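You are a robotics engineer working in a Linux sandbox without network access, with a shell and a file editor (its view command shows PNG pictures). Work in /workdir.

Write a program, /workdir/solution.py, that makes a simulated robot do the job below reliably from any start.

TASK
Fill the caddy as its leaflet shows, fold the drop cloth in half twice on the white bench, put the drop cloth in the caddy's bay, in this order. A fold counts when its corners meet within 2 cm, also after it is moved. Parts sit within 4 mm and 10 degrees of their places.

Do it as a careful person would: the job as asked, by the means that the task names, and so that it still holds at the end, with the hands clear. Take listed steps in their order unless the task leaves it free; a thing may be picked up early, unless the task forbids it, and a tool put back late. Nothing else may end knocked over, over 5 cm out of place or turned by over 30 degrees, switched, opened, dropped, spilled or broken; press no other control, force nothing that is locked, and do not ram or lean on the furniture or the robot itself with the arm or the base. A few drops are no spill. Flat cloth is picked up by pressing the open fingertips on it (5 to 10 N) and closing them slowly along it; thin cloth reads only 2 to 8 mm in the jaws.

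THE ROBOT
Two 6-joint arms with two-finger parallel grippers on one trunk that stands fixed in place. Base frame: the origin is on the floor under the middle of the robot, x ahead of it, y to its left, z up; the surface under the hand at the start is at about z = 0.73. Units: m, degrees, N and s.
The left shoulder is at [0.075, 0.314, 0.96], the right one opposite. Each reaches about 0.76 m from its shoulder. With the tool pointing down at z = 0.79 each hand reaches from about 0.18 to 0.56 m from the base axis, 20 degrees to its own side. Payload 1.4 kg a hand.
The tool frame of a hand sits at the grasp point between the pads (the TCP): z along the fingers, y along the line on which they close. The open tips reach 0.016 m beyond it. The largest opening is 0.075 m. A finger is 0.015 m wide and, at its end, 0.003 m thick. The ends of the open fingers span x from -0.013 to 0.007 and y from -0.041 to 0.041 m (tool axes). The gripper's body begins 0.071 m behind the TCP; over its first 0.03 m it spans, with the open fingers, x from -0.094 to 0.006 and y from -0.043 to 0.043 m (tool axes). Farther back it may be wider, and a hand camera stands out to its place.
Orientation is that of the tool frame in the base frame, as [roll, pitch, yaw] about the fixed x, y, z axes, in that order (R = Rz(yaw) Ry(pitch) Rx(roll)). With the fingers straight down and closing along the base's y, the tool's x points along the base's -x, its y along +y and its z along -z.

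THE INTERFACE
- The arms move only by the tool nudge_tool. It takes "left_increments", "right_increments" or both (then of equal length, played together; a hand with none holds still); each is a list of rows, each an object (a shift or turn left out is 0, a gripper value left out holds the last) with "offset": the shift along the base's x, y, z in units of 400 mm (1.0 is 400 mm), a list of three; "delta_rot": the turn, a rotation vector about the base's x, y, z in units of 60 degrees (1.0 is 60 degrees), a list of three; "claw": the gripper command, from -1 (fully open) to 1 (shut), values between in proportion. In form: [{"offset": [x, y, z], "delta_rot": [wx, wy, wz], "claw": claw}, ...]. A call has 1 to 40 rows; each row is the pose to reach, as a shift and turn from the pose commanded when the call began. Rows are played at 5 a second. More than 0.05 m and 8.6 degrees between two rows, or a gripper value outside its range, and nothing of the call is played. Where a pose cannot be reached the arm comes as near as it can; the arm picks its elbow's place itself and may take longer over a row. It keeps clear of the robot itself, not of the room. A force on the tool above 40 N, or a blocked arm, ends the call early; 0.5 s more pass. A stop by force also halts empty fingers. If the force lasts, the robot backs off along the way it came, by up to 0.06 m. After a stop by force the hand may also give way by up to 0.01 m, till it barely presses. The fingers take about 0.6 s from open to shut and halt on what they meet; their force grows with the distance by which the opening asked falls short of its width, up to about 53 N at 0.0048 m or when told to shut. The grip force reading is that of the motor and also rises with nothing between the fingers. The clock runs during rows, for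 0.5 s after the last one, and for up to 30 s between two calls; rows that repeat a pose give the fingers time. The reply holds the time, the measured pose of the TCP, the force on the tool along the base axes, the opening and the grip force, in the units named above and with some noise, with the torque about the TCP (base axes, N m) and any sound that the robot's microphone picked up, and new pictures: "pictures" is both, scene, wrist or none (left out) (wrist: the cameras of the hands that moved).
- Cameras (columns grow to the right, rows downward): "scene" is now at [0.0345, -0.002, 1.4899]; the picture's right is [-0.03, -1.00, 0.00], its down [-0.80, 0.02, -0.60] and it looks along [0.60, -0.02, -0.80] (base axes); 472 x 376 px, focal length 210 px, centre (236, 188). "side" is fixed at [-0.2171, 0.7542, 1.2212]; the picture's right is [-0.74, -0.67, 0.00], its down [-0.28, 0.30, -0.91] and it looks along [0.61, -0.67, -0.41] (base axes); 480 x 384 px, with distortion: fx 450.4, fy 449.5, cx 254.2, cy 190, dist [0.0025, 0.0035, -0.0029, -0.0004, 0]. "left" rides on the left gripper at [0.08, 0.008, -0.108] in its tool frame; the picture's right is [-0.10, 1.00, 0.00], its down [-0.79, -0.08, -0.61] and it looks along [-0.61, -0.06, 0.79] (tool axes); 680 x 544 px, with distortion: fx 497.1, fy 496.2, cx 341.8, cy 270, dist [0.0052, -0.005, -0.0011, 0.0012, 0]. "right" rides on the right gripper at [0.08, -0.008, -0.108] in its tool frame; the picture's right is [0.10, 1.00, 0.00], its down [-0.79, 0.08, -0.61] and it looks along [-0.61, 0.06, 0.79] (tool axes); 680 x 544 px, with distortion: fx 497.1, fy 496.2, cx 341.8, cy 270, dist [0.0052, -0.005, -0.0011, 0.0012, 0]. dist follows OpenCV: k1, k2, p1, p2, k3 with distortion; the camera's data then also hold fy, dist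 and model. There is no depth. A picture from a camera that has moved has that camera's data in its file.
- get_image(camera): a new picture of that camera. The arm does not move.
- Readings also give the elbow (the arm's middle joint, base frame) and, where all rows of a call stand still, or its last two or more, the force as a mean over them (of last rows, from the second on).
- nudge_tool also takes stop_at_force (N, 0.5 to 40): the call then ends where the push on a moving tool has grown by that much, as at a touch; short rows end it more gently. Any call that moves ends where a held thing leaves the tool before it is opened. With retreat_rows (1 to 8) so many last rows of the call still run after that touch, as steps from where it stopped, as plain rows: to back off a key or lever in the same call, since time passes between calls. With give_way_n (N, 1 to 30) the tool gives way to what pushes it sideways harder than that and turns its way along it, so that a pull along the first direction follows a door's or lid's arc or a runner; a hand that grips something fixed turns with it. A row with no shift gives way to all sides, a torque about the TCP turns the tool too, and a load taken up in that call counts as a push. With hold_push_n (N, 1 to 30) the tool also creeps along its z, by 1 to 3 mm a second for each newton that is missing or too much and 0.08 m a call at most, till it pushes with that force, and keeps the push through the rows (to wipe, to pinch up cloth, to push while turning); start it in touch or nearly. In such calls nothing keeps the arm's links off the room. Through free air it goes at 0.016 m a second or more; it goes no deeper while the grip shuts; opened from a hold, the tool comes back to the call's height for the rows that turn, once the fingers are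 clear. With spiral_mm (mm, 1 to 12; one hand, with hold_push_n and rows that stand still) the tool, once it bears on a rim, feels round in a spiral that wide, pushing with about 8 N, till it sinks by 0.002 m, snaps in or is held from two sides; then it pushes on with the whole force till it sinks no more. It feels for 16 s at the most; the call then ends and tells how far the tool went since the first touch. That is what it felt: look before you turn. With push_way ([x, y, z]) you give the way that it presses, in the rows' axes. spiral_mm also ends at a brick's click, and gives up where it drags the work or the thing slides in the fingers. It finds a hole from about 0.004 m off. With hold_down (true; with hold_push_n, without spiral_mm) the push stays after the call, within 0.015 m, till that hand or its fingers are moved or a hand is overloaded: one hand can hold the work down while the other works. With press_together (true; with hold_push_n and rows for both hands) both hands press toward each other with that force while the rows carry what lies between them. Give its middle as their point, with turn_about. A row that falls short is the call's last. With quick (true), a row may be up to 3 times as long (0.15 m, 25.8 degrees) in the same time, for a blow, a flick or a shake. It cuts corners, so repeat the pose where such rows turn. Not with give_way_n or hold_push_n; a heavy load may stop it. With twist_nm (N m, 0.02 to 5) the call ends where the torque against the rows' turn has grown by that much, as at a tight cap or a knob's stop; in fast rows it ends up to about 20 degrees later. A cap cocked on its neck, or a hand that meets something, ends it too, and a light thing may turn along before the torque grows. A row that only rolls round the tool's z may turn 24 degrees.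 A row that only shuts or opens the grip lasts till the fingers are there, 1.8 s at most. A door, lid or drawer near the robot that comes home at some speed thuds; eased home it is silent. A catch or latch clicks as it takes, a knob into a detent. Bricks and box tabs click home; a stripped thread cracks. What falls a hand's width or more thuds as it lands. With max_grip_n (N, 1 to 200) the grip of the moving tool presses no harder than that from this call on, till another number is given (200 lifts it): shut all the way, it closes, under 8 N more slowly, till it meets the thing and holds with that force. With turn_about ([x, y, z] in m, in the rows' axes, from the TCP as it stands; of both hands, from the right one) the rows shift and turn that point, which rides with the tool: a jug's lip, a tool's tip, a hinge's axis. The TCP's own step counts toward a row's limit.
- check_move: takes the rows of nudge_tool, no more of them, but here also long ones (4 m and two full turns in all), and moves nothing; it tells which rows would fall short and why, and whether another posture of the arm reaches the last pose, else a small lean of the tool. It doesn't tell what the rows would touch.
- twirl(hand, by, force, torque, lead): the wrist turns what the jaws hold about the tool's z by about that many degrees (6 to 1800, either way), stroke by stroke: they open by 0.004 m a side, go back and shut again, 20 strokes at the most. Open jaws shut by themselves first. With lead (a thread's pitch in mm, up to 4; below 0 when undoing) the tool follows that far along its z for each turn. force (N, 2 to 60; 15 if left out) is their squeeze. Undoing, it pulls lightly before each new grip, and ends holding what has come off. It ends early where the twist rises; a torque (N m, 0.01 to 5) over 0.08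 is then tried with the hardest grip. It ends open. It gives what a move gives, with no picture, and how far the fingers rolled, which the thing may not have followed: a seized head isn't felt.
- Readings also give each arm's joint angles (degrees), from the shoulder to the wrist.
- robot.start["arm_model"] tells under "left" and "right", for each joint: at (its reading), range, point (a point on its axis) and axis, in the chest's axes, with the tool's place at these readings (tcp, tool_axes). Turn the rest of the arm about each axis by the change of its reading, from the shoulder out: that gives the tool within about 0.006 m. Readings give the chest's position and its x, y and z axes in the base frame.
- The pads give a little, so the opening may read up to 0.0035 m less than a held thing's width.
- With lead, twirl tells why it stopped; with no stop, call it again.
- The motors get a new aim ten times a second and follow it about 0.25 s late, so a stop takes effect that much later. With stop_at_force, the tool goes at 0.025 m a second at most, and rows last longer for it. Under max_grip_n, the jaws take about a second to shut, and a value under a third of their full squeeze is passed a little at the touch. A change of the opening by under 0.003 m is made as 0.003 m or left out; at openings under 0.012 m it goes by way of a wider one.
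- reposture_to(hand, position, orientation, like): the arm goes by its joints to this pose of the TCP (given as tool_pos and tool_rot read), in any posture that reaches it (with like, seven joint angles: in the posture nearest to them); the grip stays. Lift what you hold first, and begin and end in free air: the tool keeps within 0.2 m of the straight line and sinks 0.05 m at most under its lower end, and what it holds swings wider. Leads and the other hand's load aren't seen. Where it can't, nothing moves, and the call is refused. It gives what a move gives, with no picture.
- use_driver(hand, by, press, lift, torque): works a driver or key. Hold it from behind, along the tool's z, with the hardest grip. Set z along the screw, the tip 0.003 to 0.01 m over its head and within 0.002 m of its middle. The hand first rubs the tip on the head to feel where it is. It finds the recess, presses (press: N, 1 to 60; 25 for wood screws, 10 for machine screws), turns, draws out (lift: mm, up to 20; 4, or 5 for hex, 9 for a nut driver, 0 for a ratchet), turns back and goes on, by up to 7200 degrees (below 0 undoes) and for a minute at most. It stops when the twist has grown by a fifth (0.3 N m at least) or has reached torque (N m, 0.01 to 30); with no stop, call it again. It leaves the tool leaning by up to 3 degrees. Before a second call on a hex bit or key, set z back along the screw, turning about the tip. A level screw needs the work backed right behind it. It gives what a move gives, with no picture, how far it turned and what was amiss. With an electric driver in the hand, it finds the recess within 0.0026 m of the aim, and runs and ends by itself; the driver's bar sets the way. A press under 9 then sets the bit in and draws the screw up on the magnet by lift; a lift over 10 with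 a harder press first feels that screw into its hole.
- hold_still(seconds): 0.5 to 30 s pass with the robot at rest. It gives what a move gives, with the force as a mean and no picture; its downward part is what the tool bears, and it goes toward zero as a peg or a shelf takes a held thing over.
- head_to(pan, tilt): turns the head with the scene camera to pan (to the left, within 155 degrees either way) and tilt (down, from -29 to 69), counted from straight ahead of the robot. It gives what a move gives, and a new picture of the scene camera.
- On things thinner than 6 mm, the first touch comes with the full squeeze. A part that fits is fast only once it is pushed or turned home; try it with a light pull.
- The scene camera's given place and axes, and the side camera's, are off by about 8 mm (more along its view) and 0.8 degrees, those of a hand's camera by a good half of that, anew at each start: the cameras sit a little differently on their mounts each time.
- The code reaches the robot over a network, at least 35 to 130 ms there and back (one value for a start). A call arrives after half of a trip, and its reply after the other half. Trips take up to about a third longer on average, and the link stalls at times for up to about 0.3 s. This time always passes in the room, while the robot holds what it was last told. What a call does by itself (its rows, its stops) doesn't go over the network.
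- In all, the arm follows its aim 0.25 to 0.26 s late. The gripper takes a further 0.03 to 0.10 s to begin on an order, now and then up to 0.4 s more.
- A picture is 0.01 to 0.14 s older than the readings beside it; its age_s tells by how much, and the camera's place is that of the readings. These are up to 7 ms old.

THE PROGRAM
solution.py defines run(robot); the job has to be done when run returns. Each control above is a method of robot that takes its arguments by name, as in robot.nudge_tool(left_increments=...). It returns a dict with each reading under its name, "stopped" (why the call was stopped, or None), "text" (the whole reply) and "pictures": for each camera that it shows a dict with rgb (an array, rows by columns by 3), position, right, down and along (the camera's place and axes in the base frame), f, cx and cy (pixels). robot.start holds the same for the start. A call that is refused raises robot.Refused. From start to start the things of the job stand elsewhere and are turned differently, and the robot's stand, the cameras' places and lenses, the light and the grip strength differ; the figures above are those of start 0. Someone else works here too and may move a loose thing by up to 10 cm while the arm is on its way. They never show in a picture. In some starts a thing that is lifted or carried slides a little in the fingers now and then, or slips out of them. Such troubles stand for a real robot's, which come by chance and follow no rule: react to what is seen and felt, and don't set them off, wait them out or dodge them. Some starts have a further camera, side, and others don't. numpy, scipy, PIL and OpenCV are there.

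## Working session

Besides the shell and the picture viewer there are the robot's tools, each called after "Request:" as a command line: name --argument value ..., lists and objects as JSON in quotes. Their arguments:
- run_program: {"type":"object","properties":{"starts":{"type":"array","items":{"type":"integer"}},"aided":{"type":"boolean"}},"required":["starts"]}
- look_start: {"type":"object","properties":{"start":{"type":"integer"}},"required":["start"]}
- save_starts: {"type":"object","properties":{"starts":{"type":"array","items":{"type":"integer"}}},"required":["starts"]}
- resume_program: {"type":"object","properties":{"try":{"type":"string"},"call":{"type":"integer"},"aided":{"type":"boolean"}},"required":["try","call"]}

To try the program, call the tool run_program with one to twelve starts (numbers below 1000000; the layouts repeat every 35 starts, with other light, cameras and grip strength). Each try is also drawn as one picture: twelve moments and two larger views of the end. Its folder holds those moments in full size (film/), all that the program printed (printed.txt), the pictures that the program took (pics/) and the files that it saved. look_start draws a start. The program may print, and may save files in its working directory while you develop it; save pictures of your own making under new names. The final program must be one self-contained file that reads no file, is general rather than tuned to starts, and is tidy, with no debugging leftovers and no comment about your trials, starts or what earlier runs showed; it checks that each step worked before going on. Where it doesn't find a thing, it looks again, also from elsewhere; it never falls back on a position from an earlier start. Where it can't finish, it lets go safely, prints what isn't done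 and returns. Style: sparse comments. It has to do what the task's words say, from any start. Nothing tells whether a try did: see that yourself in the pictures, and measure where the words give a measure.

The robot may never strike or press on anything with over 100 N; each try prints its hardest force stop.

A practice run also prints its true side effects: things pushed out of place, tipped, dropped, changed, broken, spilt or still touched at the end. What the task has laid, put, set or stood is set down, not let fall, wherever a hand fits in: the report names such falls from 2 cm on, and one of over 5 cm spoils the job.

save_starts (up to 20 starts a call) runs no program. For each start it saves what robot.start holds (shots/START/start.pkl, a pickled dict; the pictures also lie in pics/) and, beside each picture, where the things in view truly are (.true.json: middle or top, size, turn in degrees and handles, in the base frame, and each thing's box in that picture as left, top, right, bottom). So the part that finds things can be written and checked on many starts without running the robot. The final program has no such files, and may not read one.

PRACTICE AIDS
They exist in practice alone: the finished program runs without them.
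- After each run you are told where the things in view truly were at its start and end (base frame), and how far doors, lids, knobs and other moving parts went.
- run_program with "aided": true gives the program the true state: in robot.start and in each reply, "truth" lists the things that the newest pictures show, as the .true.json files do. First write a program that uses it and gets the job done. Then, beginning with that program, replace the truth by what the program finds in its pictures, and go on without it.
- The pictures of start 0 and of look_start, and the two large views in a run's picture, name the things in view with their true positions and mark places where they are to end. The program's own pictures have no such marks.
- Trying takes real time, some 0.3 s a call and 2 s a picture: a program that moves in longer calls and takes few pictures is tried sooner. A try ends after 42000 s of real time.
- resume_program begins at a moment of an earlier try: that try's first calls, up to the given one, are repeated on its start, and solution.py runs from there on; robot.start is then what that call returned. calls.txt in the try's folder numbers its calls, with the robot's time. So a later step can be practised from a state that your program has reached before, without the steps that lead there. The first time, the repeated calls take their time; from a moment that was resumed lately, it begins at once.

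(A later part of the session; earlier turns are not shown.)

```bash
cd /workdir; cat > exp/xl.py <<'E'
import numpy as np, pickle, time, json, os
import cv2
from scipy.spatial.transform import Rotation as Rot
np.set_printoptions(precision=4,suppress=True,linewidth=160)
SIDE={'left':1,'right':-1}
LO=np.radians([-148,-88,2,-88,2,-118]);HI=np.radians([173,118,175,88,178,118])
Q0=np.radians([0,0,90,0,90,0])
def chain(h):
    s=SIDE[h];y=0.3*s
    P=np.array([[.06,y,.92],[.08,y,.96],[.08,y,1.224],[.325,y,1.284],[.399,y,1.284],[.4343,y,1.284]])
    A=np.array([[0,0,-s],[0,1,0],[0,1,0],[0,1,0],[0,0,s],[-s,0,0]],float)
    return P,A,np.array([.5653,y,1.24]),np.array([[0,0,1],[0,1,0],[-1,0,0]],float)
CH={h:chain(h) for h in SIDE}
def rv(v): return cv2.Rodrigues(np.asarray(v,float))[0]
def lg(R): return Rot.from_matrix(R).as_rotvec()
def fk(h,q,full=False):
    P,A,p0,R0=CH[h];R=np.eye(3);t=np.zeros(3);ps=[];ax=[]
    for i in range(6):
        ps.append(R@P[i]+t);ax.append(R@A[i])
        r=rv(A[i]*(q[i]-Q0[i]));t=R@(P[i]-r@P[i])+t;R=R@r
    if full: return R@p0+t,R@R0,np.array(ps),np.array(ax)
    return R@p0+t,R@R0
def ik(h,p,R,q=None):
    if q is None:
        s=SIDE[h];q=np.radians([0,45,75,50,90,0]);q[0]=-s*np.arctan2(p[1]-.3*s,p[0]-.06)
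    q=np.array(q,float)
    for it in range(80):
        pp,RR,ps,ax=fk(h,q,True)
        e=np.r_[p-pp,.2*lg(R@RR.T)]
        if np.linalg.norm(e)<2e-5: break
        J=np.vstack([np.cross(ax,pp-ps).T,.2*ax.T])
        d=np.linalg.solve(J.T@J+1e-4*np.eye(6),J.T@e)
        d*=min(1,.3/np.abs(d).max())
        q=np.clip(q+d,LO,HI);q[2]=max(q[2],np.radians(16))
    return q,np.linalg.norm(e)
DOWN=np.diag([-1.,1,-1])
def ori(head,pitch=0,roll=0):
    return rv([0,0,np.radians(head)])@rv([0,-np.radians(pitch),0])@rv([np.radians(roll),0,0])@DOWN
def camtool(h):
    s=SIDE[h]
    r=np.array([-.1*s,1,0]);a=np.array([-.61,-.06*s,.79]);r/=np.linalg.norm(r);a-=r*(a@r);a/=np.linalg.norm(a)
    return np.array([.08,.008*s,-.108]),np.c_[r,np.cross(a,r),a]
class X:
    def __init__(s,robot):
        s.r=robot;s.last=robot.start;s.log=[];s.n=0
    def pose(s,h):
        return np.array(s.last[h+'_tool_pos']),Rot.from_euler('xyz',s.last[h+'_tool_rot'],degrees=True).as_matrix()
    def q(s,h): return np.radians(np.delete(s.last[h+'_joint angles'],2))
    def call(s,name='nudge_tool',tag='',**k):
        t=time.time();s.last=getattr(s.r,name)(**k);s.dt=time.time()-t
        s.log.append((tag,name,k,s.last));return s.last
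    def rows(s,h,p,R,claw=None,step=.03,dstep=7,hold=0):
        p0,R0=s.pose(h);d=np.asarray(p)-p0;w=lg(R@R0.T)
        n=int(max(1,np.ceil(np.linalg.norm(d)/step),np.ceil(np.degrees(np.linalg.norm(w))/dstep)))
        out=[]
        for i in list(range(1,n+1))+[n]*hold:
            r={'offset':list(d*i/n/.4),'delta_rot':list(np.degrees(w)*i/n/60)}
            if claw is not None:r['claw']=claw
            out.append(r)
        return out
    def go(s,h,p,R=None,claw=None,step=.03,dstep=7,hold=0,tag='',**k):
        if R is None:R=s.pose(h)[1]
        return s.call(tag=tag,**{h+'_increments':s.rows(h,p,R,claw,step,dstep,hold)},**k)
    def pic(s,c,tag=''):
        r=s.r.get_image(camera=c);s.log.append((tag,'get_image',{'camera':c},r));s.last={**s.last,**r};return r['pictures'][c]
    def show(s,h,pre=''):
        l=s.last;print(pre,'t',l['time'],h,l[h+'_tool_pos'],l[h+'_tool_rot'],'F',l[h+'_contact_force'],'w',l[h+'_width'],'g',l[h+'_grip_force'],'stop',l['stopped'],'dt %.1f'%s.dt)
    def look(s,h,target,dist,head,pitch,v=150):
        R=ori(head,pitch);c,Rc=camtool(h);d=R@Rc@np.array([0,(v-270)/497,1]);d/=np.linalg.norm(d)
        return np.array(target)-d*dist-R@c,R
    def save(s,name='log.pkl'):
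        pickle.dump((s.r.start,s.log),open(name,'wb'))
E
cat > mk.sh <<'E'
#!/bin/bash
cat /workdir/exp/xl.py /workdir/exp/$1.py > /workdir/solution.py
E
chmod +x mk.sh
cat > exp/e1.py <<'E'

def run(robot):
    print(os.getcwd(), os.path.exists('/workdir/exp/xl.py'), [a for a in dir(robot) if not a.startswith('_')])
    x=X(robot)
    h='right'
    for hh in SIDE: print(fk(hh,x.q(hh)),x.pose(hh))
    for tgt,dist,head,pitch in (([.80,.06,.86],.42,20,42),([.84,.02,.93],.27,20,50),([.78,-.02,.80],.24,15,40),([.78,.12,.80],.28,25,42),([.48,-.2,.766],.25,0,0),([.48,-.33,.766],.36,0,5)):
        p,R=x.look(h,tgt,dist,head,pitch)
        q,e=ik(h,p,R);print('target',p,np.degrees(q),e)
        x.go(h,p,R,pictures='wrist');x.show(h);print(np.degrees(x.q(h)))
    print(x.last['text']);print(x.last.keys())
    x.go(h,[.25,-.55,.95],ori(-40),pictures='both');x.show(h)
    print(x.last['text'])
    r=x.pic('side');print(x.last['text'])
    x.save()
E
./mk.sh e1
```

```text
(no output)
```

Request:
run_program --starts '[0]' --aided true

```text
start 0: the program ran to its end; ended at 12 s after 8 calls; force stops 0; side effects: none; picture: runs/002_start0/film.png
truly, at the start (base frame, m): paint caddy middle [0.477, -0.334, 0.748], turned 174.0 degrees; red paint pot middle [0.37, 0.204, 0.746], turned 5.0 degrees; yellow paint pot middle [0.491, 0.382, 0.764], turned -98.0 degrees; green paint pot middle [0.624, 0.397, 0.752], turned -158.0 degrees; blue paint pot middle [0.409, 0.296, 0.764], turned 72.0 degrees; white paint pot middle [0.642, 0.271, 0.752], turned -72.0 degrees; black paint pot middle [0.273, 0.393, 0.752], turned -167.0 degrees; stencil brush middle [0.566, 0.363, 0.791], turned -94.0 degrees; stencil brush middle [0.562, 0.311, 0.791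], turned -94.0 degrees; stencil brush middle [0.558, 0.259, 0.791], turned -94.0 degrees; drop cloth middle [0.495, 0.08, 0.731], its own corners [[0.296, 0.226, 0.731], [0.297, -0.068, 0.731], [0.693, -0.066, 0.731], [0.693, 0.225, 0.731]], 99% lying open; white bench top [0.595, -0.17, 0.73], turned -90.0 degrees; caddy's bay top [0.471, -0.388, 0.736], turned 174.0 degrees; brown project board middle [0.457, 0.318, 0.745], turned -94.0 degrees
truly, at the end (base frame, m): paint caddy middle [0.477, -0.334, 0.748], turned 174.0 degrees; red paint pot middle [0.37, 0.204, 0.746], turned 5.0 degrees; yellow paint pot middle [0.491, 0.382, 0.764], turned -98.0 degrees; green paint pot middle [0.624, 0.397, 0.752], turned -158.0 degrees; blue paint pot middle [0.409, 0.296, 0.764], turned 72.0 degrees; white paint pot middle [0.642, 0.271, 0.752], turned -72.0 degrees; black paint pot middle [0.273, 0.393, 0.752], turned -167.0 degrees; stencil brush middle [0.566, 0.363, 0.791], turned -94.0 degrees; stencil brush middle [0.562, 0.311, 0.791], turned -94.0 degrees; stencil brush middle [0.558, 0.259, 0.791], turned -94.0 degrees; drop cloth middle [0.495, 0.08, 0.731], its own corners [[0.296, 0.226, 0.731], [0.297, -0.068, 0.731], [0.693, -0.066, 0.731], [0.693, 0.225, 0.731]], 99% lying open; white bench top [0.595, -0.17, 0.73], turned -90.0 degrees; caddy's bay top [0.471, -0.388, 0.736], turned 174.0 degrees; brown project board middle [0.457, 0.318, 0.745], turned -94.0 degrees
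[-1.8, -0.3, 0.1] w 0.0751 g 0.1 stop None dt 7.5
[12.2 44.3 65.3 70.4 90.3 10.9]
target [ 0.394  -0.3367  0.9796] [-5.7677 19.2225 81.4613 74.3407 89.4982 -5.7459] 3.0272956642367226e-06
 t 9.8 right [0.3911, -0.3354, 0.9662] [-179.7, 2.5, 178.2] F [0.7, 0.7, -0.7] w 0.0751 g 0.1 stop None dt 5.9
[-5.6 20.9 82.5 74.1 90.1 -3.7]
time: 9.8
left_tool_pos: [0.2924, 0.5578, 0.9511]
left_tool_rot: [179.2, 0.0, -179.4]
left_contact_force: [0.2, 0.0, -0.5]
left_wrist_torque: [0.0, 0.01, 0.0]
left_width: 0.0751
left_grip_force: 0.0
left_joint angles: [-42.8, 23.2, 0.0, 83.2, 73.1, 90.6, -42.2]
left_elbow: [0.151, 0.3839, 1.203]
right_tool_pos: [0.3911, -0.3354, 0.9662]
right_tool_rot: [-179.7, 2.5, 178.2]
right_contact_force: [0.7, 0.7, -0.7]
right_wrist_torque: [-0.03, -0.07, -0.08]
right_width: 0.0751
right_grip_force: 0.1
right_joint angles: [-5.6, 20.9, 0.0, 82.5, 74.1, 90.1, -3.7]
right_elbow: [0.1741, -0.3111, 1.207]
right joints allow a turn about the tool's z of: [130.0, -110.0]
chest position: [-0.0, 0.0, 0.9599]
chest axes: [[1.0, 0.0, 0.0], [0.0, 1.0, 0.0], [0.0, 0.0, 1.0]]
head pan, tilt: [-1.5, 52.9]
dict_keys(['stopped', 'text', 'time', 'left_tool_pos', 'left_tool_rot', 'left_contact_force', 'left_wrist_torque', 'left_width', 'left_grip_force', 'left_joint angles', 'left_elbow', 'right_tool_pos', 'right_tool_rot', 'right_contact_force', 'right_wrist_torque', 'right_width', 'right_grip_force', 'right_joint angles', 'right_elbow', "right joints allow a turn about the tool's z of", 'chest position', 'chest axes', 'head pan, tilt', 'truth', 'pictures'])
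 t 12.2 right [0.2463, -0.5478, 0.9585] [179.6, 1.1, 140.3] F [-3.3, 5.2, -2.6] w 0.0751 g 0.0 stop None dt 9.1
time: 12.2
left_tool_pos: [0.2924, 0.5578, 0.9511]
left_tool_rot: [179.2, 0.0, -179.4]
left_contact_force: [-0.9, -1.1, -0.2]
left_wrist_torque: [0.02, 0.03, -0.02]
left_width: 0.0751
left_grip_force: 0.0
left_joint angles: [-42.8, 23.2, 0.0, 83.2, 73.1, 90.6, -42.2]
left_elbow: [0.151, 0.3839, 1.203]
right_tool_pos: [0.2463, -0.5478, 0.9585]
right_tool_rot: [179.6, 1.1, 140.3]
right_contact_force: [-3.3, 5.2, -2.6]
right_wrist_torque: [-0.02, -0.03, -0.1]
right_width: 0.0751
right_grip_force: 0.0
right_joint angles: [-51.7, 16.9, 0.0, 89.8, 72.3, 89.4, -12.0]
right_elbow: [0.1201, -0.3757, 1.2131]
right joints allow a turn about the tool's z of: [140.0, -110.0]
chest position: [-0.0, 0.0, 0.9599]
chest axes: [[1.0, 0.0, 0.0], [0.0, 1.0, 0.0], [0.0, 0.0, 1.0]]
head pan, tilt: [-1.5, 52.9]
taken
```

```bash
cd /workdir; ls runs/002_start0 runs/002_start0/pics; head -c 2500 runs/002_start0/printed.txt; cat runs/002_start0/calls.txt | cut -c1-200
```

```text
runs/002_start0:
calls.txt
film
film.png
log.pkl
pics
printed.txt
solution.py

runs/002_start0/pics:
000_left.json
000_left.png
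000_right.json
000_right.png
000_scene.json
000_scene.png
000_side.json
000_side.png
001_right.json
001_right.png
002_right.json
002_right.png
003_right.json
003_right.png
004_right.json
004_right.png
006_right.json
006_right.png
007_right.json
007_right.png
008_right.json
008_right.png
008_scene.json
008_scene.png
009_side.json
009_side.png
/workdir/runs/002_start0 True ['Refused', 'start']
(array([0.2924, 0.5575, 0.9507]), array([[-0.9999, -0.0105,  0.0005],
       [-0.0105,  0.9999,  0.0123],
       [-0.0006,  0.0123, -0.9999]])) (array([0.2924, 0.5578, 0.9511]), array([[-0.9999, -0.0105, -0.0001],
       [-0.0105,  0.9998,  0.014 ],
       [-0.    ,  0.014 , -0.9999]]))
(array([ 0.2523, -0.0968,  1.0083]), array([[-0.9999, -0.0139, -0.0092],
       [-0.014 ,  0.9999,  0.0082],
       [ 0.0091,  0.0083, -0.9999]])) (array([ 0.2524, -0.0969,  1.008 ]), array([[-0.9998, -0.0139, -0.0106],
       [-0.014 ,  0.9999,  0.0086],
       [ 0.0105,  0.0087, -0.9999]]))
target [ 0.5663 -0.0348  1.0031] [28.8586 42.678  47.9437 47.7197 95.9145  6.6067] 1.4843868182119363e-06
 t 2.8 right [0.5555, -0.0361, 1.0017] [179.4, 40.4, -161.3] F [-8.9, -3.9, -4.3] w 0.0751 g 0.0 stop None dt 7.7
[29.3 41.3 49.7 48.9 96.2  8. ]
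target [ 0.7233 -0.0257  0.9957] [22.8398 82.2964 16.     88.     92.0773  1.6271] 0.38448771696774164
 t 3.9 right [0.6124, -0.0303, 0.9974] [-179.9, 45.0, -160.8] F [3.1, 1.3, -0.3] w 0.0751 g 0.0 stop None dt 3.2
[27.2 59.4 19.9 56.  95.7  5.6]
target [ 0.6983 -0.0438  0.8733] [22.6628 87.3983 16.     64.7639 94.8067  5.6685] 0.22648930608611986
 t 4.7 right [0.6137, -0.0335, 0.9661] [-179.4, 41.6, -160.2] F [3.9, 2.2, -1.0] w 0.0751 g 0.0 stop None dt 2.8
[26.7 63.1 18.3 57.2 95.2  5.2]
target [0.669  0.0644 0.8865] [31.5985 88.8667 16.     70.9559 94.2708  4.6546] 0.29268949997641347
 t 5.7 right [0.6213, -0.0301, 0.9927] [179.8, 46.0, -160.8] F [0.3, 0.5, 0.7] w 0.0751 g 0.1 stop None dt 3.3
[26.7 61.8 16.9 55.5 95.1  5.2]
target [ 0.4579 -0.2022  0.886 ] [12.4782 43.4683 66.0555 70.4757 90.0001 12.4783] 2.532538353418989e-06
 t 8.1 right [0.4614, -0.2057, 0.8833] [-179.7, 0.1, -178.7] F [-1.8, -0.3, 0.1] w 0.0751 g 0.1 stop None dt 7.5
[12.2 44.3 65.3 70.4 90.3 10.9]
target [ 0.394  -0.3367  0.9796] [-5.7677 19.2225 81.4613 74.3407 89.4982 -5.7459] 3.0272956642367226e-06
 t 9.8 right [0.3911, -0.3354, 0.9662] [-179.7, 2.5, 178.2] F [0.7, 0.7, -0.7] w 0.0751 g 0.1 stop None dt 5.9
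[-5.6 20.9 82.5 74.1 90.1 -3.7]
time: 9.8
left_tool_pos: [0.2924, 0.5578, 0.9511]
left_tool_rot: [179.2, 0.0, -179.4]
left_contact_force: [0.2, 0.0, -0.5]
left_wrist_torque: [0.0, 0.01, 0.0]
left_width: 0.0751
left_grip_force: 0.0
left_joint angles: [-42.8, 23.2, 0.0, 83.2, 73.1, 90.6, -42.2]
left_elbow: [0.151, 0.3839, 1.203]
right_tool_pos: [0.3911, -0.3354, 0.9662]
right_tool_rot: [-179.7, 2.5, 178.2]
r1 2.8 s nudge_tool
2 3.9 s nudge_tool
3 4.7 s nudge_tool
4 5.7 s nudge_tool
5 8.1 s nudge_tool
6 9.8 s nudge_tool
7 12.2 s nudge_tool
8 12.3 s get_image
```

```bash
cd /workdir; cat > tile.py <<'E'
import sys,cv2,numpy as np
def tile(ims,cols,out,scale=1,labels=None):
    ims=[cv2.resize(i,None,fx=scale,fy=scale,interpolation=cv2.INTER_CUBIC if scale>1 else cv2.INTER_AREA) for i in ims]
    H=max(i.shape[0] for i in ims);W=max(i.shape[1] for i in ims)
    rows=-(-len(ims)//cols);T=np.zeros((rows*H,cols*W,3),np.uint8)
    for k,i in enumerate(ims):
        if i.ndim==2:i=np.dstack([i]*3)
        y,x=k//cols*H,k%cols*W;T[y:y+i.shape[0],x:x+i.shape[1]]=i
        if labels:cv2.putText(T,str(labels[k]),(x+4,y+16),0,.5,(255,0,255),1,cv2.LINE_AA)
    cv2.imwrite(out,T)
if __name__=='__main__':
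    out,cols,scale=sys.argv[1],int(sys.argv[2]),float(sys.argv[3]);fs=sys.argv[4:]
    tile([cv2.imread(f) for f in fs],cols,out,scale,[f.split('/')[-1][:-4] for f in fs])
E
python3 -c "
import cv2
from tile import tile
d='runs/002_start0/pics/'
tile([cv2.rotate(cv2.imread(d+f+'_right.png'),cv2.ROTATE_180) for f in ('001','003','006','007')],2,'v/t.png',1.1)"
```

```text
(no output)
```

View /workdir/v/t.png

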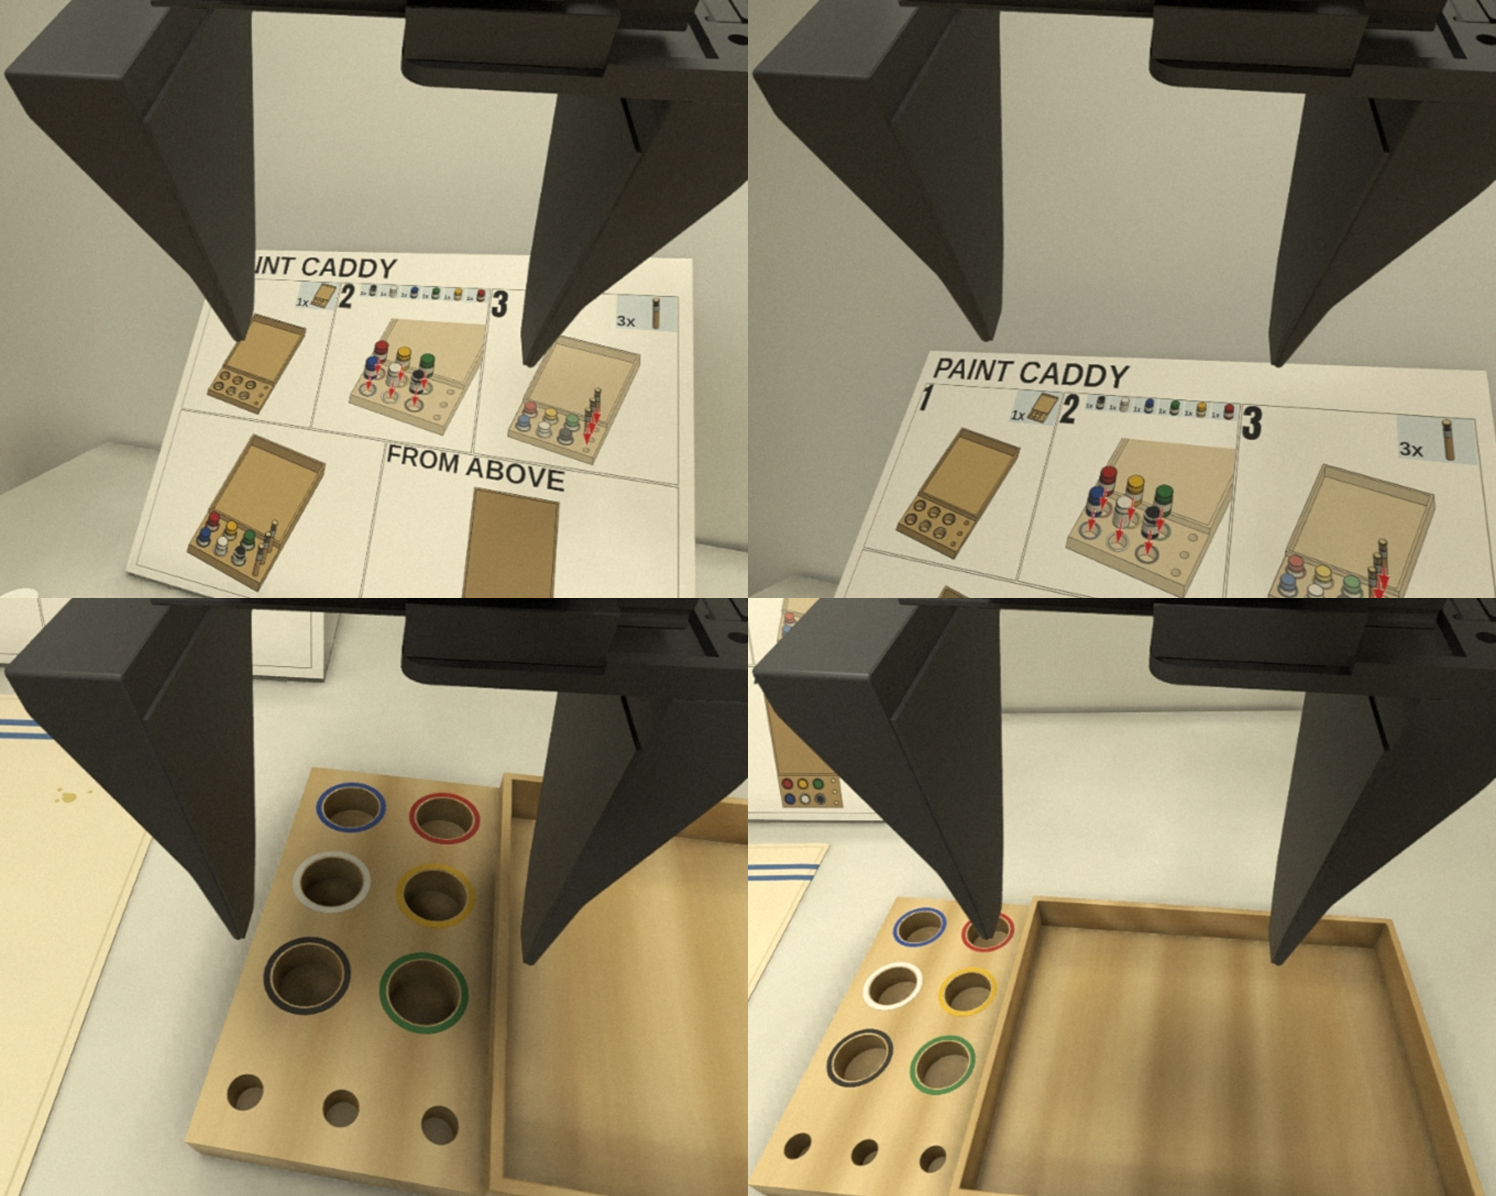

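```bash
cd /workdir; python3 -c "
import cv2
from tile import tile
d='runs/002_start0/pics/'
a=cv2.rotate(cv2.imread(d+'001_right.png'),cv2.ROTATE_180)
b=cv2.rotate(cv2.imread(d+'003_right.png'),cv2.ROTATE_180)
c=cv2.rotate(cv2.imread(d+'007_right.png'),cv2.ROTATE_180)
e=cv2.imread('shots/0/pics/000_side.png')
tile([a[420:544,160:300],b[345:469,540:680],a[310:434,450:590],c[80:204,0:140],e[160:284,50:190],a[270:394,310:450]],3,'v/t.png',3.7)"
```

```text
(no output)
```

View /workdir/v/t.png

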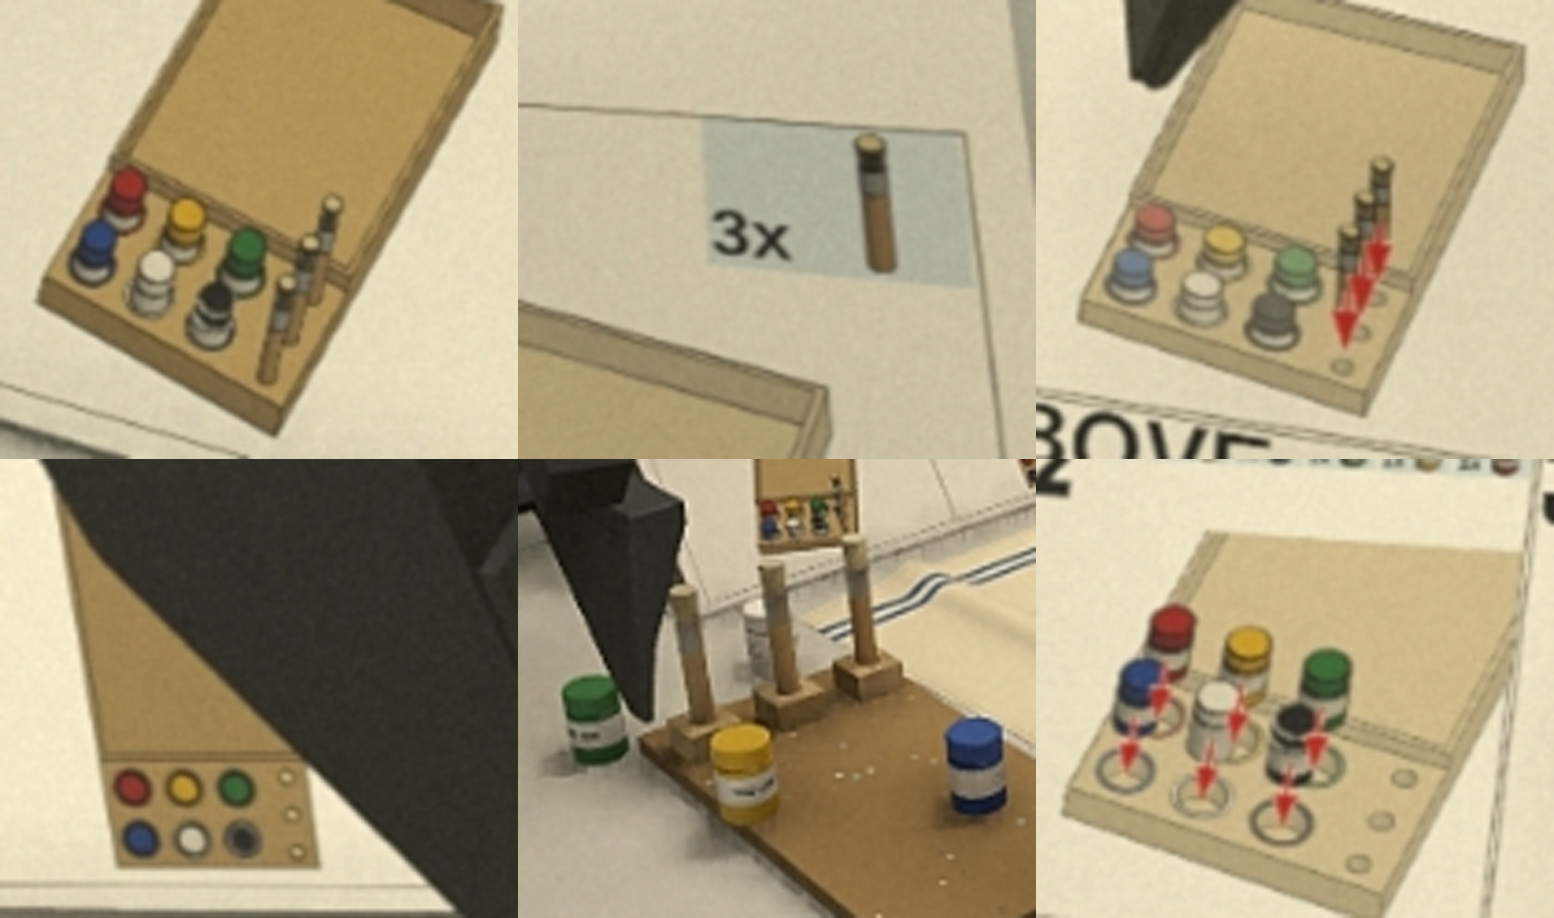

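```bash
cd /workdir; cat > exp/e2.py <<'E'

def run(robot):
    x=X(robot);rng=np.random.default_rng(0)
    T={t['name']:t for t in robot.start['truth']}
    c=T['paint caddy'];a=np.radians(c['yaw'])
    blk=np.array(c['centre'])+np.array([np.sin(a),-np.cos(a),0])*.13;blk[2]=.766
    print(blk)
    B=np.array(T['brown project board']['centre']);B[2]=.76
    def sample(h,tgt,dmin,dmax,zmin):
        s=SIDE[h]
        for k in range(500):
            rad=np.degrees(np.arctan2(tgt[1]-.3*s,tgt[0]-.06))
            p,R=x.look(h,tgt+np.r_[rng.uniform(-.02,.02,2),0],rng.uniform(dmin,dmax),rad+rng.uniform(-80,80),rng.uniform(-15,30),v=rng.uniform(130,200))
            q,e=ik(h,p,R)
            if e<1e-3 and p[2]>zmin and np.all(q>LO+.1) and np.all(q<HI-.07) and q[2]>.4 and p[1]*s>0.08:return p,R
    t0=time.time()
    for i in range(22):
        if i in (10,14): pr=first[0]
        else: pr=sample('right',blk,.2,.33,.83)
        if i==0: first=(pr,)
        pl=sample('left',B+np.r_[rng.uniform(-.12,.12),rng.uniform(-.08,.08),0],.25,.4,.89)
        rr=x.rows('right',*pr,step=.04,dstep=8);rl=x.rows('left',*pl,step=.04,dstep=8)
        n=max(len(rr),len(rl))+1
        rr+=[rr[-1]]*(n-len(rr));rl+=[rl[-1]]*(n-len(rl))
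        x.call(tag='cal',left_increments=rl,right_increments=rr,pictures='wrist')
        x.show('right')
    for cl in (-.5,.1,.6,1):
        x.call(tag='fing',left_increments=[{'claw':cl}]*2,right_increments=[{'claw':cl}]*2,pictures='wrist');x.show('right')
    print('real',time.time()-t0)
    x.save()
E
./mk.sh e2
```

```text
(no output)
```

Request:
run_program --starts '[0,1,7]' --aided true

```text
start 0: the program ran to its end; ended at 69 s after 26 calls; force stops 0; side effects: none; picture: runs/003_start0/film.png
truly, at the start (base frame, m): paint caddy middle [0.477, -0.334, 0.748], turned 174.0 degrees; red paint pot middle [0.37, 0.204, 0.746], turned 5.0 degrees; yellow paint pot middle [0.491, 0.382, 0.764], turned -98.0 degrees; green paint pot middle [0.624, 0.397, 0.752], turned -158.0 degrees; blue paint pot middle [0.409, 0.296, 0.764], turned 72.0 degrees; white paint pot middle [0.642, 0.271, 0.752], turned -72.0 degrees; black paint pot middle [0.273, 0.393, 0.752], turned -167.0 degrees; stencil brush middle [0.566, 0.363, 0.791], turned -94.0 degrees; stencil brush middle [0.562, 0.311, 0.791], turned -94.0 degrees; stencil brush middle [0.558, 0.259, 0.791], turned -94.0 degrees; drop cloth middle [0.495, 0.08, 0.731], its own corners [[0.296, 0.226, 0.731], [0.297, -0.068, 0.731], [0.693, -0.066, 0.731], [0.693, 0.225, 0.731]], 99% lying open; white bench top [0.595, -0.17, 0.73], turned -90.0 degrees; caddy's bay top [0.471, -0.388, 0.736], turned 174.0 degrees; brown project board middle [0.457, 0.318, 0.745], turned -94.0 degrees
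truly, at the end (base frame, m): paint caddy middle [0.477, -0.334, 0.748], turned 174.0 degrees; red paint pot middle [0.37, 0.204, 0.746], turned 5.0 degrees; yellow paint pot middle [0.491, 0.382, 0.764], turned -98.0 degrees; green paint pot middle [0.624, 0.397, 0.752], turned -158.0 degrees; blue paint pot middle [0.409, 0.296, 0.764], turned 72.0 degrees; white paint pot middle [0.642, 0.271, 0.752], turned -72.0 degrees; black paint pot middle [0.273, 0.393, 0.752], turned -167.0 degrees; stencil brush middle [0.566, 0.363, 0.791], turned -94.0 degrees; stencil brush middle [0.562, 0.311, 0.791], turned -94.0 degrees; stencil brush middle [0.558, 0.259, 0.791], turned -94.0 degrees; drop cloth middle [0.495, 0.08, 0.731], its own corners [[0.296, 0.226, 0.731], [0.297, -0.068, 0.731], [0.693, -0.066, 0.731], [0.693, 0.225, 0.731]], 99% lying open; white bench top [0.595, -0.17, 0.73], turned -90.0 degrees; caddy's bay top [0.471, -0.388, 0.736], turned 174.0 degrees; brown project board middle [0.457, 0.318, 0.745], turned -94.0 degrees
t 13.7 right [0.4804, -0.2903, 0.888] [179.1, 2.8, -98.5] F [6.8, 0.8, 1.6] w 0.0751 g 0.2 stop None dt 7.9
 t 16.3 right [0.4488, -0.256, 0.8626] [-179.0, 16.4, -129.1] F [6.8, 0.0, 0.0] w 0.0751 g 0.1 stop None dt 10.5
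 t 20.3 right [0.4621, -0.2016, 0.8695] [180.0, 7.3, -161.0] F [-7.2, -1.8, -1.3] w 0.0751 g 0.1 stop None dt 13.0
 t 23.2 right [0.4753, -0.1783, 0.9357] [179.9, 0.3, 124.4] F [-6.0, -0.4, -1.8] w 0.0751 g 0.1 stop None dt 11.4
 t 24.9 right [0.3964, -0.1111, 0.9131] [-178.5, 21.6, 132.3] F [4.9, 3.6, 0.6] w 0.0751 g 0.0 stop None dt 6.6
 t 29.4 right [0.5104, -0.2235, 0.8942] [179.8, 0.3, -90.2] F [-7.9, -1.3, -0.8] w 0.0751 g 0.1 stop None dt 13.1
 t 31.0 right [0.4859, -0.2715, 0.8766] [177.6, 20.9, -98.6] F [7.1, 0.4, 0.1] w 0.0751 g 0.0 stop None dt 6.4
 t 35.2 right [0.4169, -0.1238, 0.8737] [-178.6, 29.4, 128.8] F [-5.2, -4.6, -0.1] w 0.0751 g 0.2 stop None dt 11.8
 t 36.7 right [0.4388, -0.1281, 0.9375] [179.4, 9.9, 122.5] F [-4.6, -2.4, -0.6] w 0.0751 g 0.1 stop None dt 5.0
 t 41.4 right [0.4796, -0.2235, 0.8786] [179.9, -8.3, -89.1] F [6.9, 3.5, 1.4] w 0.0751 g 0.1 stop None dt 13.5
 t 45.2 right [0.4888, -0.2724, 0.8918] [-179.7, 20.8, -98.3] F [5.1, -0.1, -0.7] w 0.0751 g 0.1 stop None dt 13.6
 t 49.2 right [0.4868, -0.2396, 0.8557] [-177.6, 17.6, -96.0] F [-0.3, -0.2, 1.8] w 0.0751 g 0.0 stop None dt 11.7
 t 52.4 right [0.4633, -0.2125, 0.8321] [178.7, 16.7, 175.0] F [5.2, 1.2, 0.4] w 0.0751 g 0.1 stop None dt 9.1
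 t 54.3 right [0.4266, -0.1761, 0.9466] [-179.3, 8.3, 144.3] F [0.4, -0.7, -0.8] w 0.0751 g 0.1 stop None dt 6.1
 t 55.9 right [0.4748, -0.1729, 0.9218] [179.5, -2.0, 124.6] F [-7.5, -1.7, -2.5] w 0.0751 g 0.0 stop None dt 7.2
 t 58.1 right [0.4798, -0.1916, 0.852] [178.9, 7.7, 166.5] F [3.5, -0.3, 1.7] w 0.0751 g 0.0 stop None dt 7.6
 t 60.7 right [0.4466, -0.2907, 0.8901] [-178.3, 15.4, -125.7] F [6.3, 0.6, 0.4] w 0.0751 g 0.0 stop None dt 7.5
 t 63.9 right [0.378, -0.3127, 0.8971] [179.3, 28.5, -133.0] F [3.1, -0.8, 1.0] w 0.0751 g 0.0 stop None dt 12.5
 t 65.1 right [0.378, -0.3128, 0.8971] [179.2, 28.5, -133.0] F [3.1, 0.3, 0.0] w 0.0559 g 0.1 stop None dt 4.0
 t 66.3 right [0.3779, -0.3128, 0.8971] [179.2, 28.5, -133.0] F [3.0, -0.3, -0.1] w 0.034 g 0.0 stop None dt 4.3
 t 67.5 right [0.3779, -0.3128, 0.8971] [179.2, 28.5, -133.0] F [2.9, 0.3, 0.9] w 0.0151 g 0.0 stop None dt 3.8
 t 68.7 right [0.3778, -0.3128, 0.897] [179.2, 28.5, -133.0] F [3.3, 0.0, 0.8] w 0.0 g 41.4 stop None dt 3.4
real 233.3611352443695

start 1: the program ran to its end; ended at 58 s after 26 calls; force stops 0; side effects: none; picture: runs/003_start1/film.png
truly, at the start (base frame, m): paint caddy middle [0.388, -0.405, 0.748], turned -81.0 degrees; red paint pot middle [0.282, 0.275, 0.764], turned -7.0 degrees; yellow paint pot middle [0.55, 0.272, 0.745], turned 87.0 degrees; green paint pot middle [0.23, 0.196, 0.764], turned 110.0 degrees; blue paint pot middle [0.359, 0.35, 0.752], turned -53.0 degrees; black paint pot middle [0.302, 0.342, 0.752], turned 129.0 degrees; stencil brush middle [0.475, 0.298, 0.791], turned -90.0 degrees; stencil brush middle [0.475, 0.246, 0.791], turned -90.0 degrees; stencil brush middle [0.475, 0.194, 0.791], turned -90.0 degrees;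 drop cloth middle [0.395, -0.02, 0.731], its own corners [[0.195, 0.127, 0.731], [0.197, -0.168, 0.731], [0.593, -0.166, 0.731], [0.593, 0.125, 0.731]], 99% lying open; white bench top [0.495, -0.27, 0.73], turned -90.0 degrees; caddy's bay top [0.442, -0.397, 0.736], turned -81.0 degrees; brown project board middle [0.37, 0.245, 0.745], turned -90.0 degrees; paint caddy leaflet middle [0.714, -0.039, 0.863], turned -90.0 degrees
truly, at the end (base frame, m): paint caddy middle [0.388, -0.405, 0.748], turned -81.0 degrees; red paint pot middle [0.282, 0.275, 0.764], turned -7.0 degrees; yellow paint pot middle [0.55, 0.272, 0.745], turned 87.0 degrees; green paint pot middle [0.23, 0.196, 0.764], turned 110.0 degrees; blue paint pot middle [0.359, 0.35, 0.752], turned -53.0 degrees; black paint pot middle [0.302, 0.342, 0.752], turned 129.0 degrees; stencil brush middle [0.475, 0.298, 0.791], turned -90.0 degrees; stencil brush middle [0.475, 0.246, 0.791], turned -90.0 degrees; stencil brush middle [0.475, 0.194, 0.791], turned -90.0 degrees; drop cloth middle [0.395, -0.02, 0.731], its own corners [[0.195, 0.127, 0.731], [0.197, -0.168, 0.731], [0.593, -0.166, 0.731], [0.593, 0.125, 0.731]], 99% lying open; white bench top [0.495, -0.27, 0.73], turned -90.0 degrees; caddy's bay top [0.442, -0.397, 0.736], turned -81.0 degrees; brown project board middle [0.37, 0.245, 0.745], turned -90.0 degrees; paint caddy leaflet middle [0.714, -0.039, 0.863], turned -90.0 degrees
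ht [0.2059, -0.4903, 0.9006] [-179.9, 3.2, -142.7] F [3.7, -1.7, 1.2] w 0.0749 g 0.0 stop None dt 8.8
 t 14.3 right [0.1853, -0.4252, 0.8625] [-179.2, 16.9, -173.4] F [2.5, -2.0, 1.3] w 0.0749 g 0.1 stop None dt 9.3
 t 18.1 right [0.2312, -0.3899, 0.8565] [179.4, 6.0, 153.6] F [-4.0, 0.7, -0.9] w 0.0749 g 0.1 stop None dt 13.6
 t 20.6 right [0.2656, -0.3694, 0.8584] [180.0, 24.1, 106.8] F [1.8, -1.7, 0.7] w 0.0749 g 0.1 stop None dt 10.8
 t 22.5 right [0.2036, -0.349, 0.9298] [-178.7, 10.4, 125.9] F [-0.4, 0.8, -3.3] w 0.0749 g 0.0 stop None dt 7.9
 t 26.0 right [0.262, -0.433, 0.8856] [178.6, -1.0, -133.2] F [-3.5, 3.0, -0.9] w 0.0749 g 0.1 stop None dt 11.3
 t 27.8 right [0.215, -0.4709, 0.8913] [-178.7, 21.1, -142.0] F [2.2, -1.3, 0.2] w 0.0749 g 0.1 stop None dt 6.4
 t 30.1 right [0.2326, -0.4048, 0.8819] [-177.1, 25.2, 163.0] F [1.1, -2.3, 1.6] w 0.0749 g 0.0 stop None dt 9.6
 t 31.1 right [0.2323, -0.4046, 0.8816] [-177.1, 25.2, 162.5] F [1.5, -3.4, 1.0] w 0.0749 g 0.1 stop None dt 4.8
 t 33.7 right [0.2538, -0.4318, 0.8976] [-179.6, -9.7, -167.0] F [-4.5, 1.2, -1.8] w 0.0749 g 0.1 stop None dt 9.8
 t 37.0 right [0.212, -0.4681, 0.8921] [-179.0, 20.0, -141.8] F [3.4, -2.3, 1.4] w 0.0749 g 0.1 stop None dt 9.8
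 t 39.2 right [0.213, -0.3892, 0.9046] [-179.8, 21.8, 166.4] F [0.4, -2.3, 1.1] w 0.0749 g 0.1 stop None dt 8.0
 t 40.9 right [0.1902, -0.4236, 0.8684] [-179.7, 25.5, -173.4] F [0.8, 1.9, 2.5] w 0.0749 g 0.0 stop None dt 6.8
 t 43.0 right [0.2344, -0.4241, 0.8825] [178.7, -7.9, 162.9] F [-4.5, 0.9, -1.2] w 0.0749 g 0.1 stop None dt 7.1
 t 44.3 right [0.2036, -0.3962, 0.8882] [-178.5, 6.8, 154.6] F [1.4, -3.3, 2.0] w 0.0749 g 0.0 stop None dt 4.8
 t 46.8 right [0.2161, -0.464, 0.8385] [178.6, 19.8, -152.7] F [-2.0, 4.3, -1.1] w 0.0749 g 0.0 stop None dt 8.6
 t 49.0 right [0.2053, -0.4784, 0.8679] [-179.2, 26.9, -132.4] F [0.3, 3.5, -1.4] w 0.0749 g 0.0 stop None dt 7.6
 t 53.1 right [0.273, -0.4326, 0.9023] [179.2, -10.8, 109.9] F [-3.8, 2.1, -1.8] w 0.0749 g 0.1 stop None dt 11.8
 t 54.3 right [0.2731, -0.4324, 0.9025] [179.3, -10.8, 109.3] F [-2.0, 1.2, -0.4] w 0.056 g 0.0 stop None dt 4.8
 t 55.6 right [0.2731, -0.4324, 0.9025] [179.4, -10.8, 109.4] F [-1.5, 1.2, -0.2] w 0.0339 g 0.0 stop None dt 4.3
 t 56.8 right [0.2733, -0.4322, 0.9025] [179.4, -10.8, 109.4] F [-2.5, 1.4, -1.3] w 0.015 g 0.1 stop None dt 4.6
 t 58.1 right [0.2734, -0.4322, 0.9025] [179.4, -10.8, 109.5] F [-3.6, 1.2, 0.1] w 0.0 g 42.2 stop None dt 3.7
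real 211.7537865638733

start 7: the program ran to its end; ended at 55 s after 26 calls; force stops 0; side effects: none; picture: runs/003_start7/film.png
truly, at the start (base frame, m): paint caddy middle [0.419, -0.316, 0.748], turned -94.0 degrees; red paint pot middle [0.333, 0.286, 0.764], turned 71.0 degrees; yellow paint pot middle [0.566, 0.276, 0.752], turned 147.0 degrees; green paint pot middle [0.38, 0.372, 0.752], turned 52.0 degrees; blue paint pot middle [0.483, 0.399, 0.752], turned -45.0 degrees; white paint pot middle [0.235, 0.415, 0.752], turned -143.0 degrees; black paint pot middle [0.268, 0.224, 0.764], turned -127.0 degrees; stencil brush middle [0.469, 0.334, 0.791], turned -85.0 degrees; stencil brush middle [0.474, 0.283, 0.791], turned -85.0 degrees; stencil brush middle [0.479, 0.231, 0.791], turned -85.0 degrees; drop cloth middle [0.431, 0.046, 0.732], its own corners [[0.24, 0.199, 0.75], [0.226, -0.092, 0.731], [0.623, -0.109, 0.731], [0.635, 0.181, 0.731]], 100% lying open; white bench top [0.545, -0.22, 0.73], turned -90.0 degrees; caddy's bay top [0.474, -0.319, 0.736], turned -94.0 degrees; brown project board middle [0.369, 0.273, 0.745], turned -85.0 degrees
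truly, at the end (base frame, m): paint caddy middle [0.419, -0.316, 0.748], turned -94.0 degrees; red paint pot middle [0.333, 0.286, 0.764], turned 71.0 degrees; yellow paint pot middle [0.566, 0.276, 0.752], turned 147.0 degrees; green paint pot middle [0.38, 0.372, 0.752], turned 52.0 degrees; blue paint pot middle [0.483, 0.399, 0.752], turned -45.0 degrees; white paint pot middle [0.235, 0.415, 0.752], turned -143.0 degrees; black paint pot middle [0.268, 0.224, 0.764], turned -127.0 degrees; stencil brush middle [0.469, 0.334, 0.791], turned -85.0 degrees; stencil brush middle [0.474, 0.283, 0.791], turned -85.0 degrees; stencil brush middle [0.479, 0.231, 0.791], turned -85.0 degrees; drop cloth middle [0.431, 0.046, 0.732], its own corners [[0.24, 0.199, 0.75], [0.226, -0.092, 0.731], [0.623, -0.109, 0.731], [0.635, 0.181, 0.731]], 100% lying open; white bench top [0.545, -0.22, 0.73], turned -90.0 degrees; caddy's bay top [0.474, -0.319, 0.736], turned -94.0 degrees; brown project board middle [0.369, 0.273, 0.745], turned -85.0 degrees; paint caddy leaflet middle [0.763, 0.074, 0.863], turned -93.0 degrees
, -0.3905, 0.8999] [-179.5, 3.6, -112.4] F [4.3, 0.4, 0.7] w 0.0749 g 0.1 stop None dt 8.1
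 t 12.8 right [0.2329, -0.3442, 0.864] [-179.6, 16.9, -143.2] F [3.2, -0.5, 1.0] w 0.0749 g 0.2 stop None dt 9.3
 t 16.8 right [0.2577, -0.2947, 0.8561] [179.4, 5.8, -175.9] F [-4.1, -1.7, -0.3] w 0.0749 g 0.1 stop None dt 17.0
 t 19.2 right [0.2702, -0.2648, 0.8589] [-179.8, 24.3, 137.2] F [3.9, -0.1, 0.9] w 0.0749 g 0.0 stop None dt 10.1
 t 21.0 right [0.2087, -0.2738, 0.928] [-178.8, 10.2, 156.5] F [-0.3, 1.8, -2.6] w 0.0749 g 0.0 stop None dt 7.0
 t 24.4 right [0.2953, -0.3193, 0.887] [178.2, -1.1, -102.9] F [-4.3, 0.7, -1.9] w 0.0749 g 0.1 stop None dt 14.5
 t 26.0 right [0.2801, -0.3707, 0.8912] [-178.3, 20.8, -111.8] F [3.4, -0.5, -0.5] w 0.0749 g 0.1 stop None dt 6.0
 t 28.2 right [0.2574, -0.303, 0.8813] [-176.6, 25.6, -164.7] F [1.7, -2.5, 2.2] w 0.0749 g 0.0 stop None dt 8.7
 t 29.1 right [0.2574, -0.3032, 0.8812] [-176.7, 25.6, -165.4] F [1.4, -1.9, 1.7] w 0.0749 g 0.1 stop None dt 4.5
 t 31.5 right [0.2887, -0.3204, 0.8983] [-179.7, -9.9, -136.5] F [-4.4, -1.1, -0.9] w 0.0749 g 0.0 stop None dt 10.3
 t 34.9 right [0.2757, -0.3698, 0.8935] [-178.8, 20.2, -111.4] F [2.6, -0.7, 0.1] w 0.0749 g 0.1 stop None dt 10.4
 t 37.1 right [0.2358, -0.301, 0.9039] [180.0, 21.9, -163.6] F [1.4, -2.3, 2.5] w 0.0749 g 0.0 stop None dt 7.2
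 t 38.5 right [0.2403, -0.3485, 0.8684] [-179.9, 25.1, -143.2] F [1.4, 0.8, 2.3] w 0.0749 g 0.1 stop None dt 5.5
 t 40.7 right [0.2648, -0.3168, 0.882] [178.8, -7.9, -166.4] F [-5.2, -1.5, -0.8] w 0.0749 g 0.1 stop None dt 7.2
 t 41.9 right [0.2331, -0.307, 0.8871] [-178.6, 6.2, -174.7] F [2.2, -2.1, 1.5] w 0.0749 g 0.1 stop None dt 4.6
 t 44.3 right [0.2609, -0.3644, 0.8396] [178.7, 20.2, -122.1] F [-2.7, 2.6, -0.3] w 0.0749 g 0.1 stop None dt 8.3
 t 46.3 right [0.2683, -0.376, 0.8687] [-178.9, 26.7, -101.8] F [-2.2, 3.2, -2.2] w 0.0749 g 0.0 stop None dt 9.5
 t 50.3 right [0.3084, -0.311, 0.9027] [178.9, -10.7, 140.2] F [-4.9, 0.9, -1.0] w 0.0749 g 0.1 stop None dt 11.0
 t 51.5 right [0.3082, -0.3106, 0.903] [179.1, -10.8, 139.6] F [-4.3, 0.6, -0.8] w 0.056 g 0.0 stop None dt 4.3
 t 52.9 right [0.3083, -0.3106, 0.903] [179.1, -10.8, 139.7] F [-4.7, 1.4, -0.6] w 0.0339 g 0.1 stop None dt 4.2
 t 54.1 right [0.3084, -0.3106, 0.903] [179.1, -10.8, 139.7] F [-3.0, -0.1, -1.1] w 0.015 g 0.1 stop None dt 4.0
 t 55.3 right [0.3084, -0.3106, 0.903] [179.1, -10.8, 139.7] F [-3.1, -0.4, 0.6] w 0.0 g 44.5 stop None dt 3.7
real 211.18252849578857
```

```bash
cd /workdir; ls runs; tail -n 3 runs/00[3-9]*/printed.txt
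```

```text
002_start0
003_start0
003_start1
003_start7
==> runs/003_start0/printed.txt <==
 t 67.5 right [0.3779, -0.3128, 0.8971] [179.2, 28.5, -133.0] F [2.9, 0.3, 0.9] w 0.0151 g 0.0 stop None dt 3.8
 t 68.7 right [0.3778, -0.3128, 0.897] [179.2, 28.5, -133.0] F [3.3, 0.0, 0.8] w 0.0 g 41.4 stop None dt 3.4
real 233.3611352443695

==> runs/003_start1/printed.txt <==
 t 56.8 right [0.2733, -0.4322, 0.9025] [179.4, -10.8, 109.4] F [-2.5, 1.4, -1.3] w 0.015 g 0.1 stop None dt 4.6
 t 58.1 right [0.2734, -0.4322, 0.9025] [179.4, -10.8, 109.5] F [-3.6, 1.2, 0.1] w 0.0 g 42.2 stop None dt 3.7
real 211.7537865638733

==> runs/003_start7/printed.txt <==
 t 54.1 right [0.3084, -0.3106, 0.903] [179.1, -10.8, 139.7] F [-3.0, -0.1, -1.1] w 0.015 g 0.1 stop None dt 4.0
 t 55.3 right [0.3084, -0.3106, 0.903] [179.1, -10.8, 139.7] F [-3.1, -0.4, 0.6] w 0.0 g 44.5 stop None dt 3.7
real 211.18252849578857
```

```bash
cd /workdir; python3 -c "
import cv2,glob
from tile import tile
d='runs/003_start0/pics/'
fs=sorted(glob.glob(d+'*_left.png'));print(fs)
tile([cv2.rotate(cv2.imread(f),cv2.ROTATE_180) for f in fs[1:10]],3,'v/t.png',.8,[f[-12:] for f in fs[1:10]])"
```

```text
['runs/003_start0/pics/000_left.png', 'runs/003_start0/pics/001_left.png', 'runs/003_start0/pics/002_left.png', 'runs/003_start0/pics/004_left.png', 'runs/003_start0/pics/005_left.png', 'runs/003_start0/pics/007_left.png', 'runs/003_start0/pics/008_left.png', 'runs/003_start0/pics/009_left.png', 'runs/003_start0/pics/011_left.png', 'runs/003_start0/pics/012_left.png', 'runs/003_start0/pics/013_left.png', 'runs/003_start0/pics/015_left.png', 'runs/003_start0/pics/016_left.png', 'runs/003_start0/pics/018_left.png', 'runs/003_start0/pics/019_left.png', 'runs/003_start0/pics/021_left.png', 'runs/003_start0/pics/022_left.png',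 'runs/003_start0/pics/024_left.png', 'runs/003_start0/pics/025_left.png', 'runs/003_start0/pics/027_left.png', 'runs/003_start0/pics/028_left.png', 'runs/003_start0/pics/029_left.png', 'runs/003_start0/pics/031_left.png', 'runs/003_start0/pics/032_left.png', 'runs/003_start0/pics/033_left.png', 'runs/003_start0/pics/035_left.png', 'runs/003_start0/pics/036_left.png']
```

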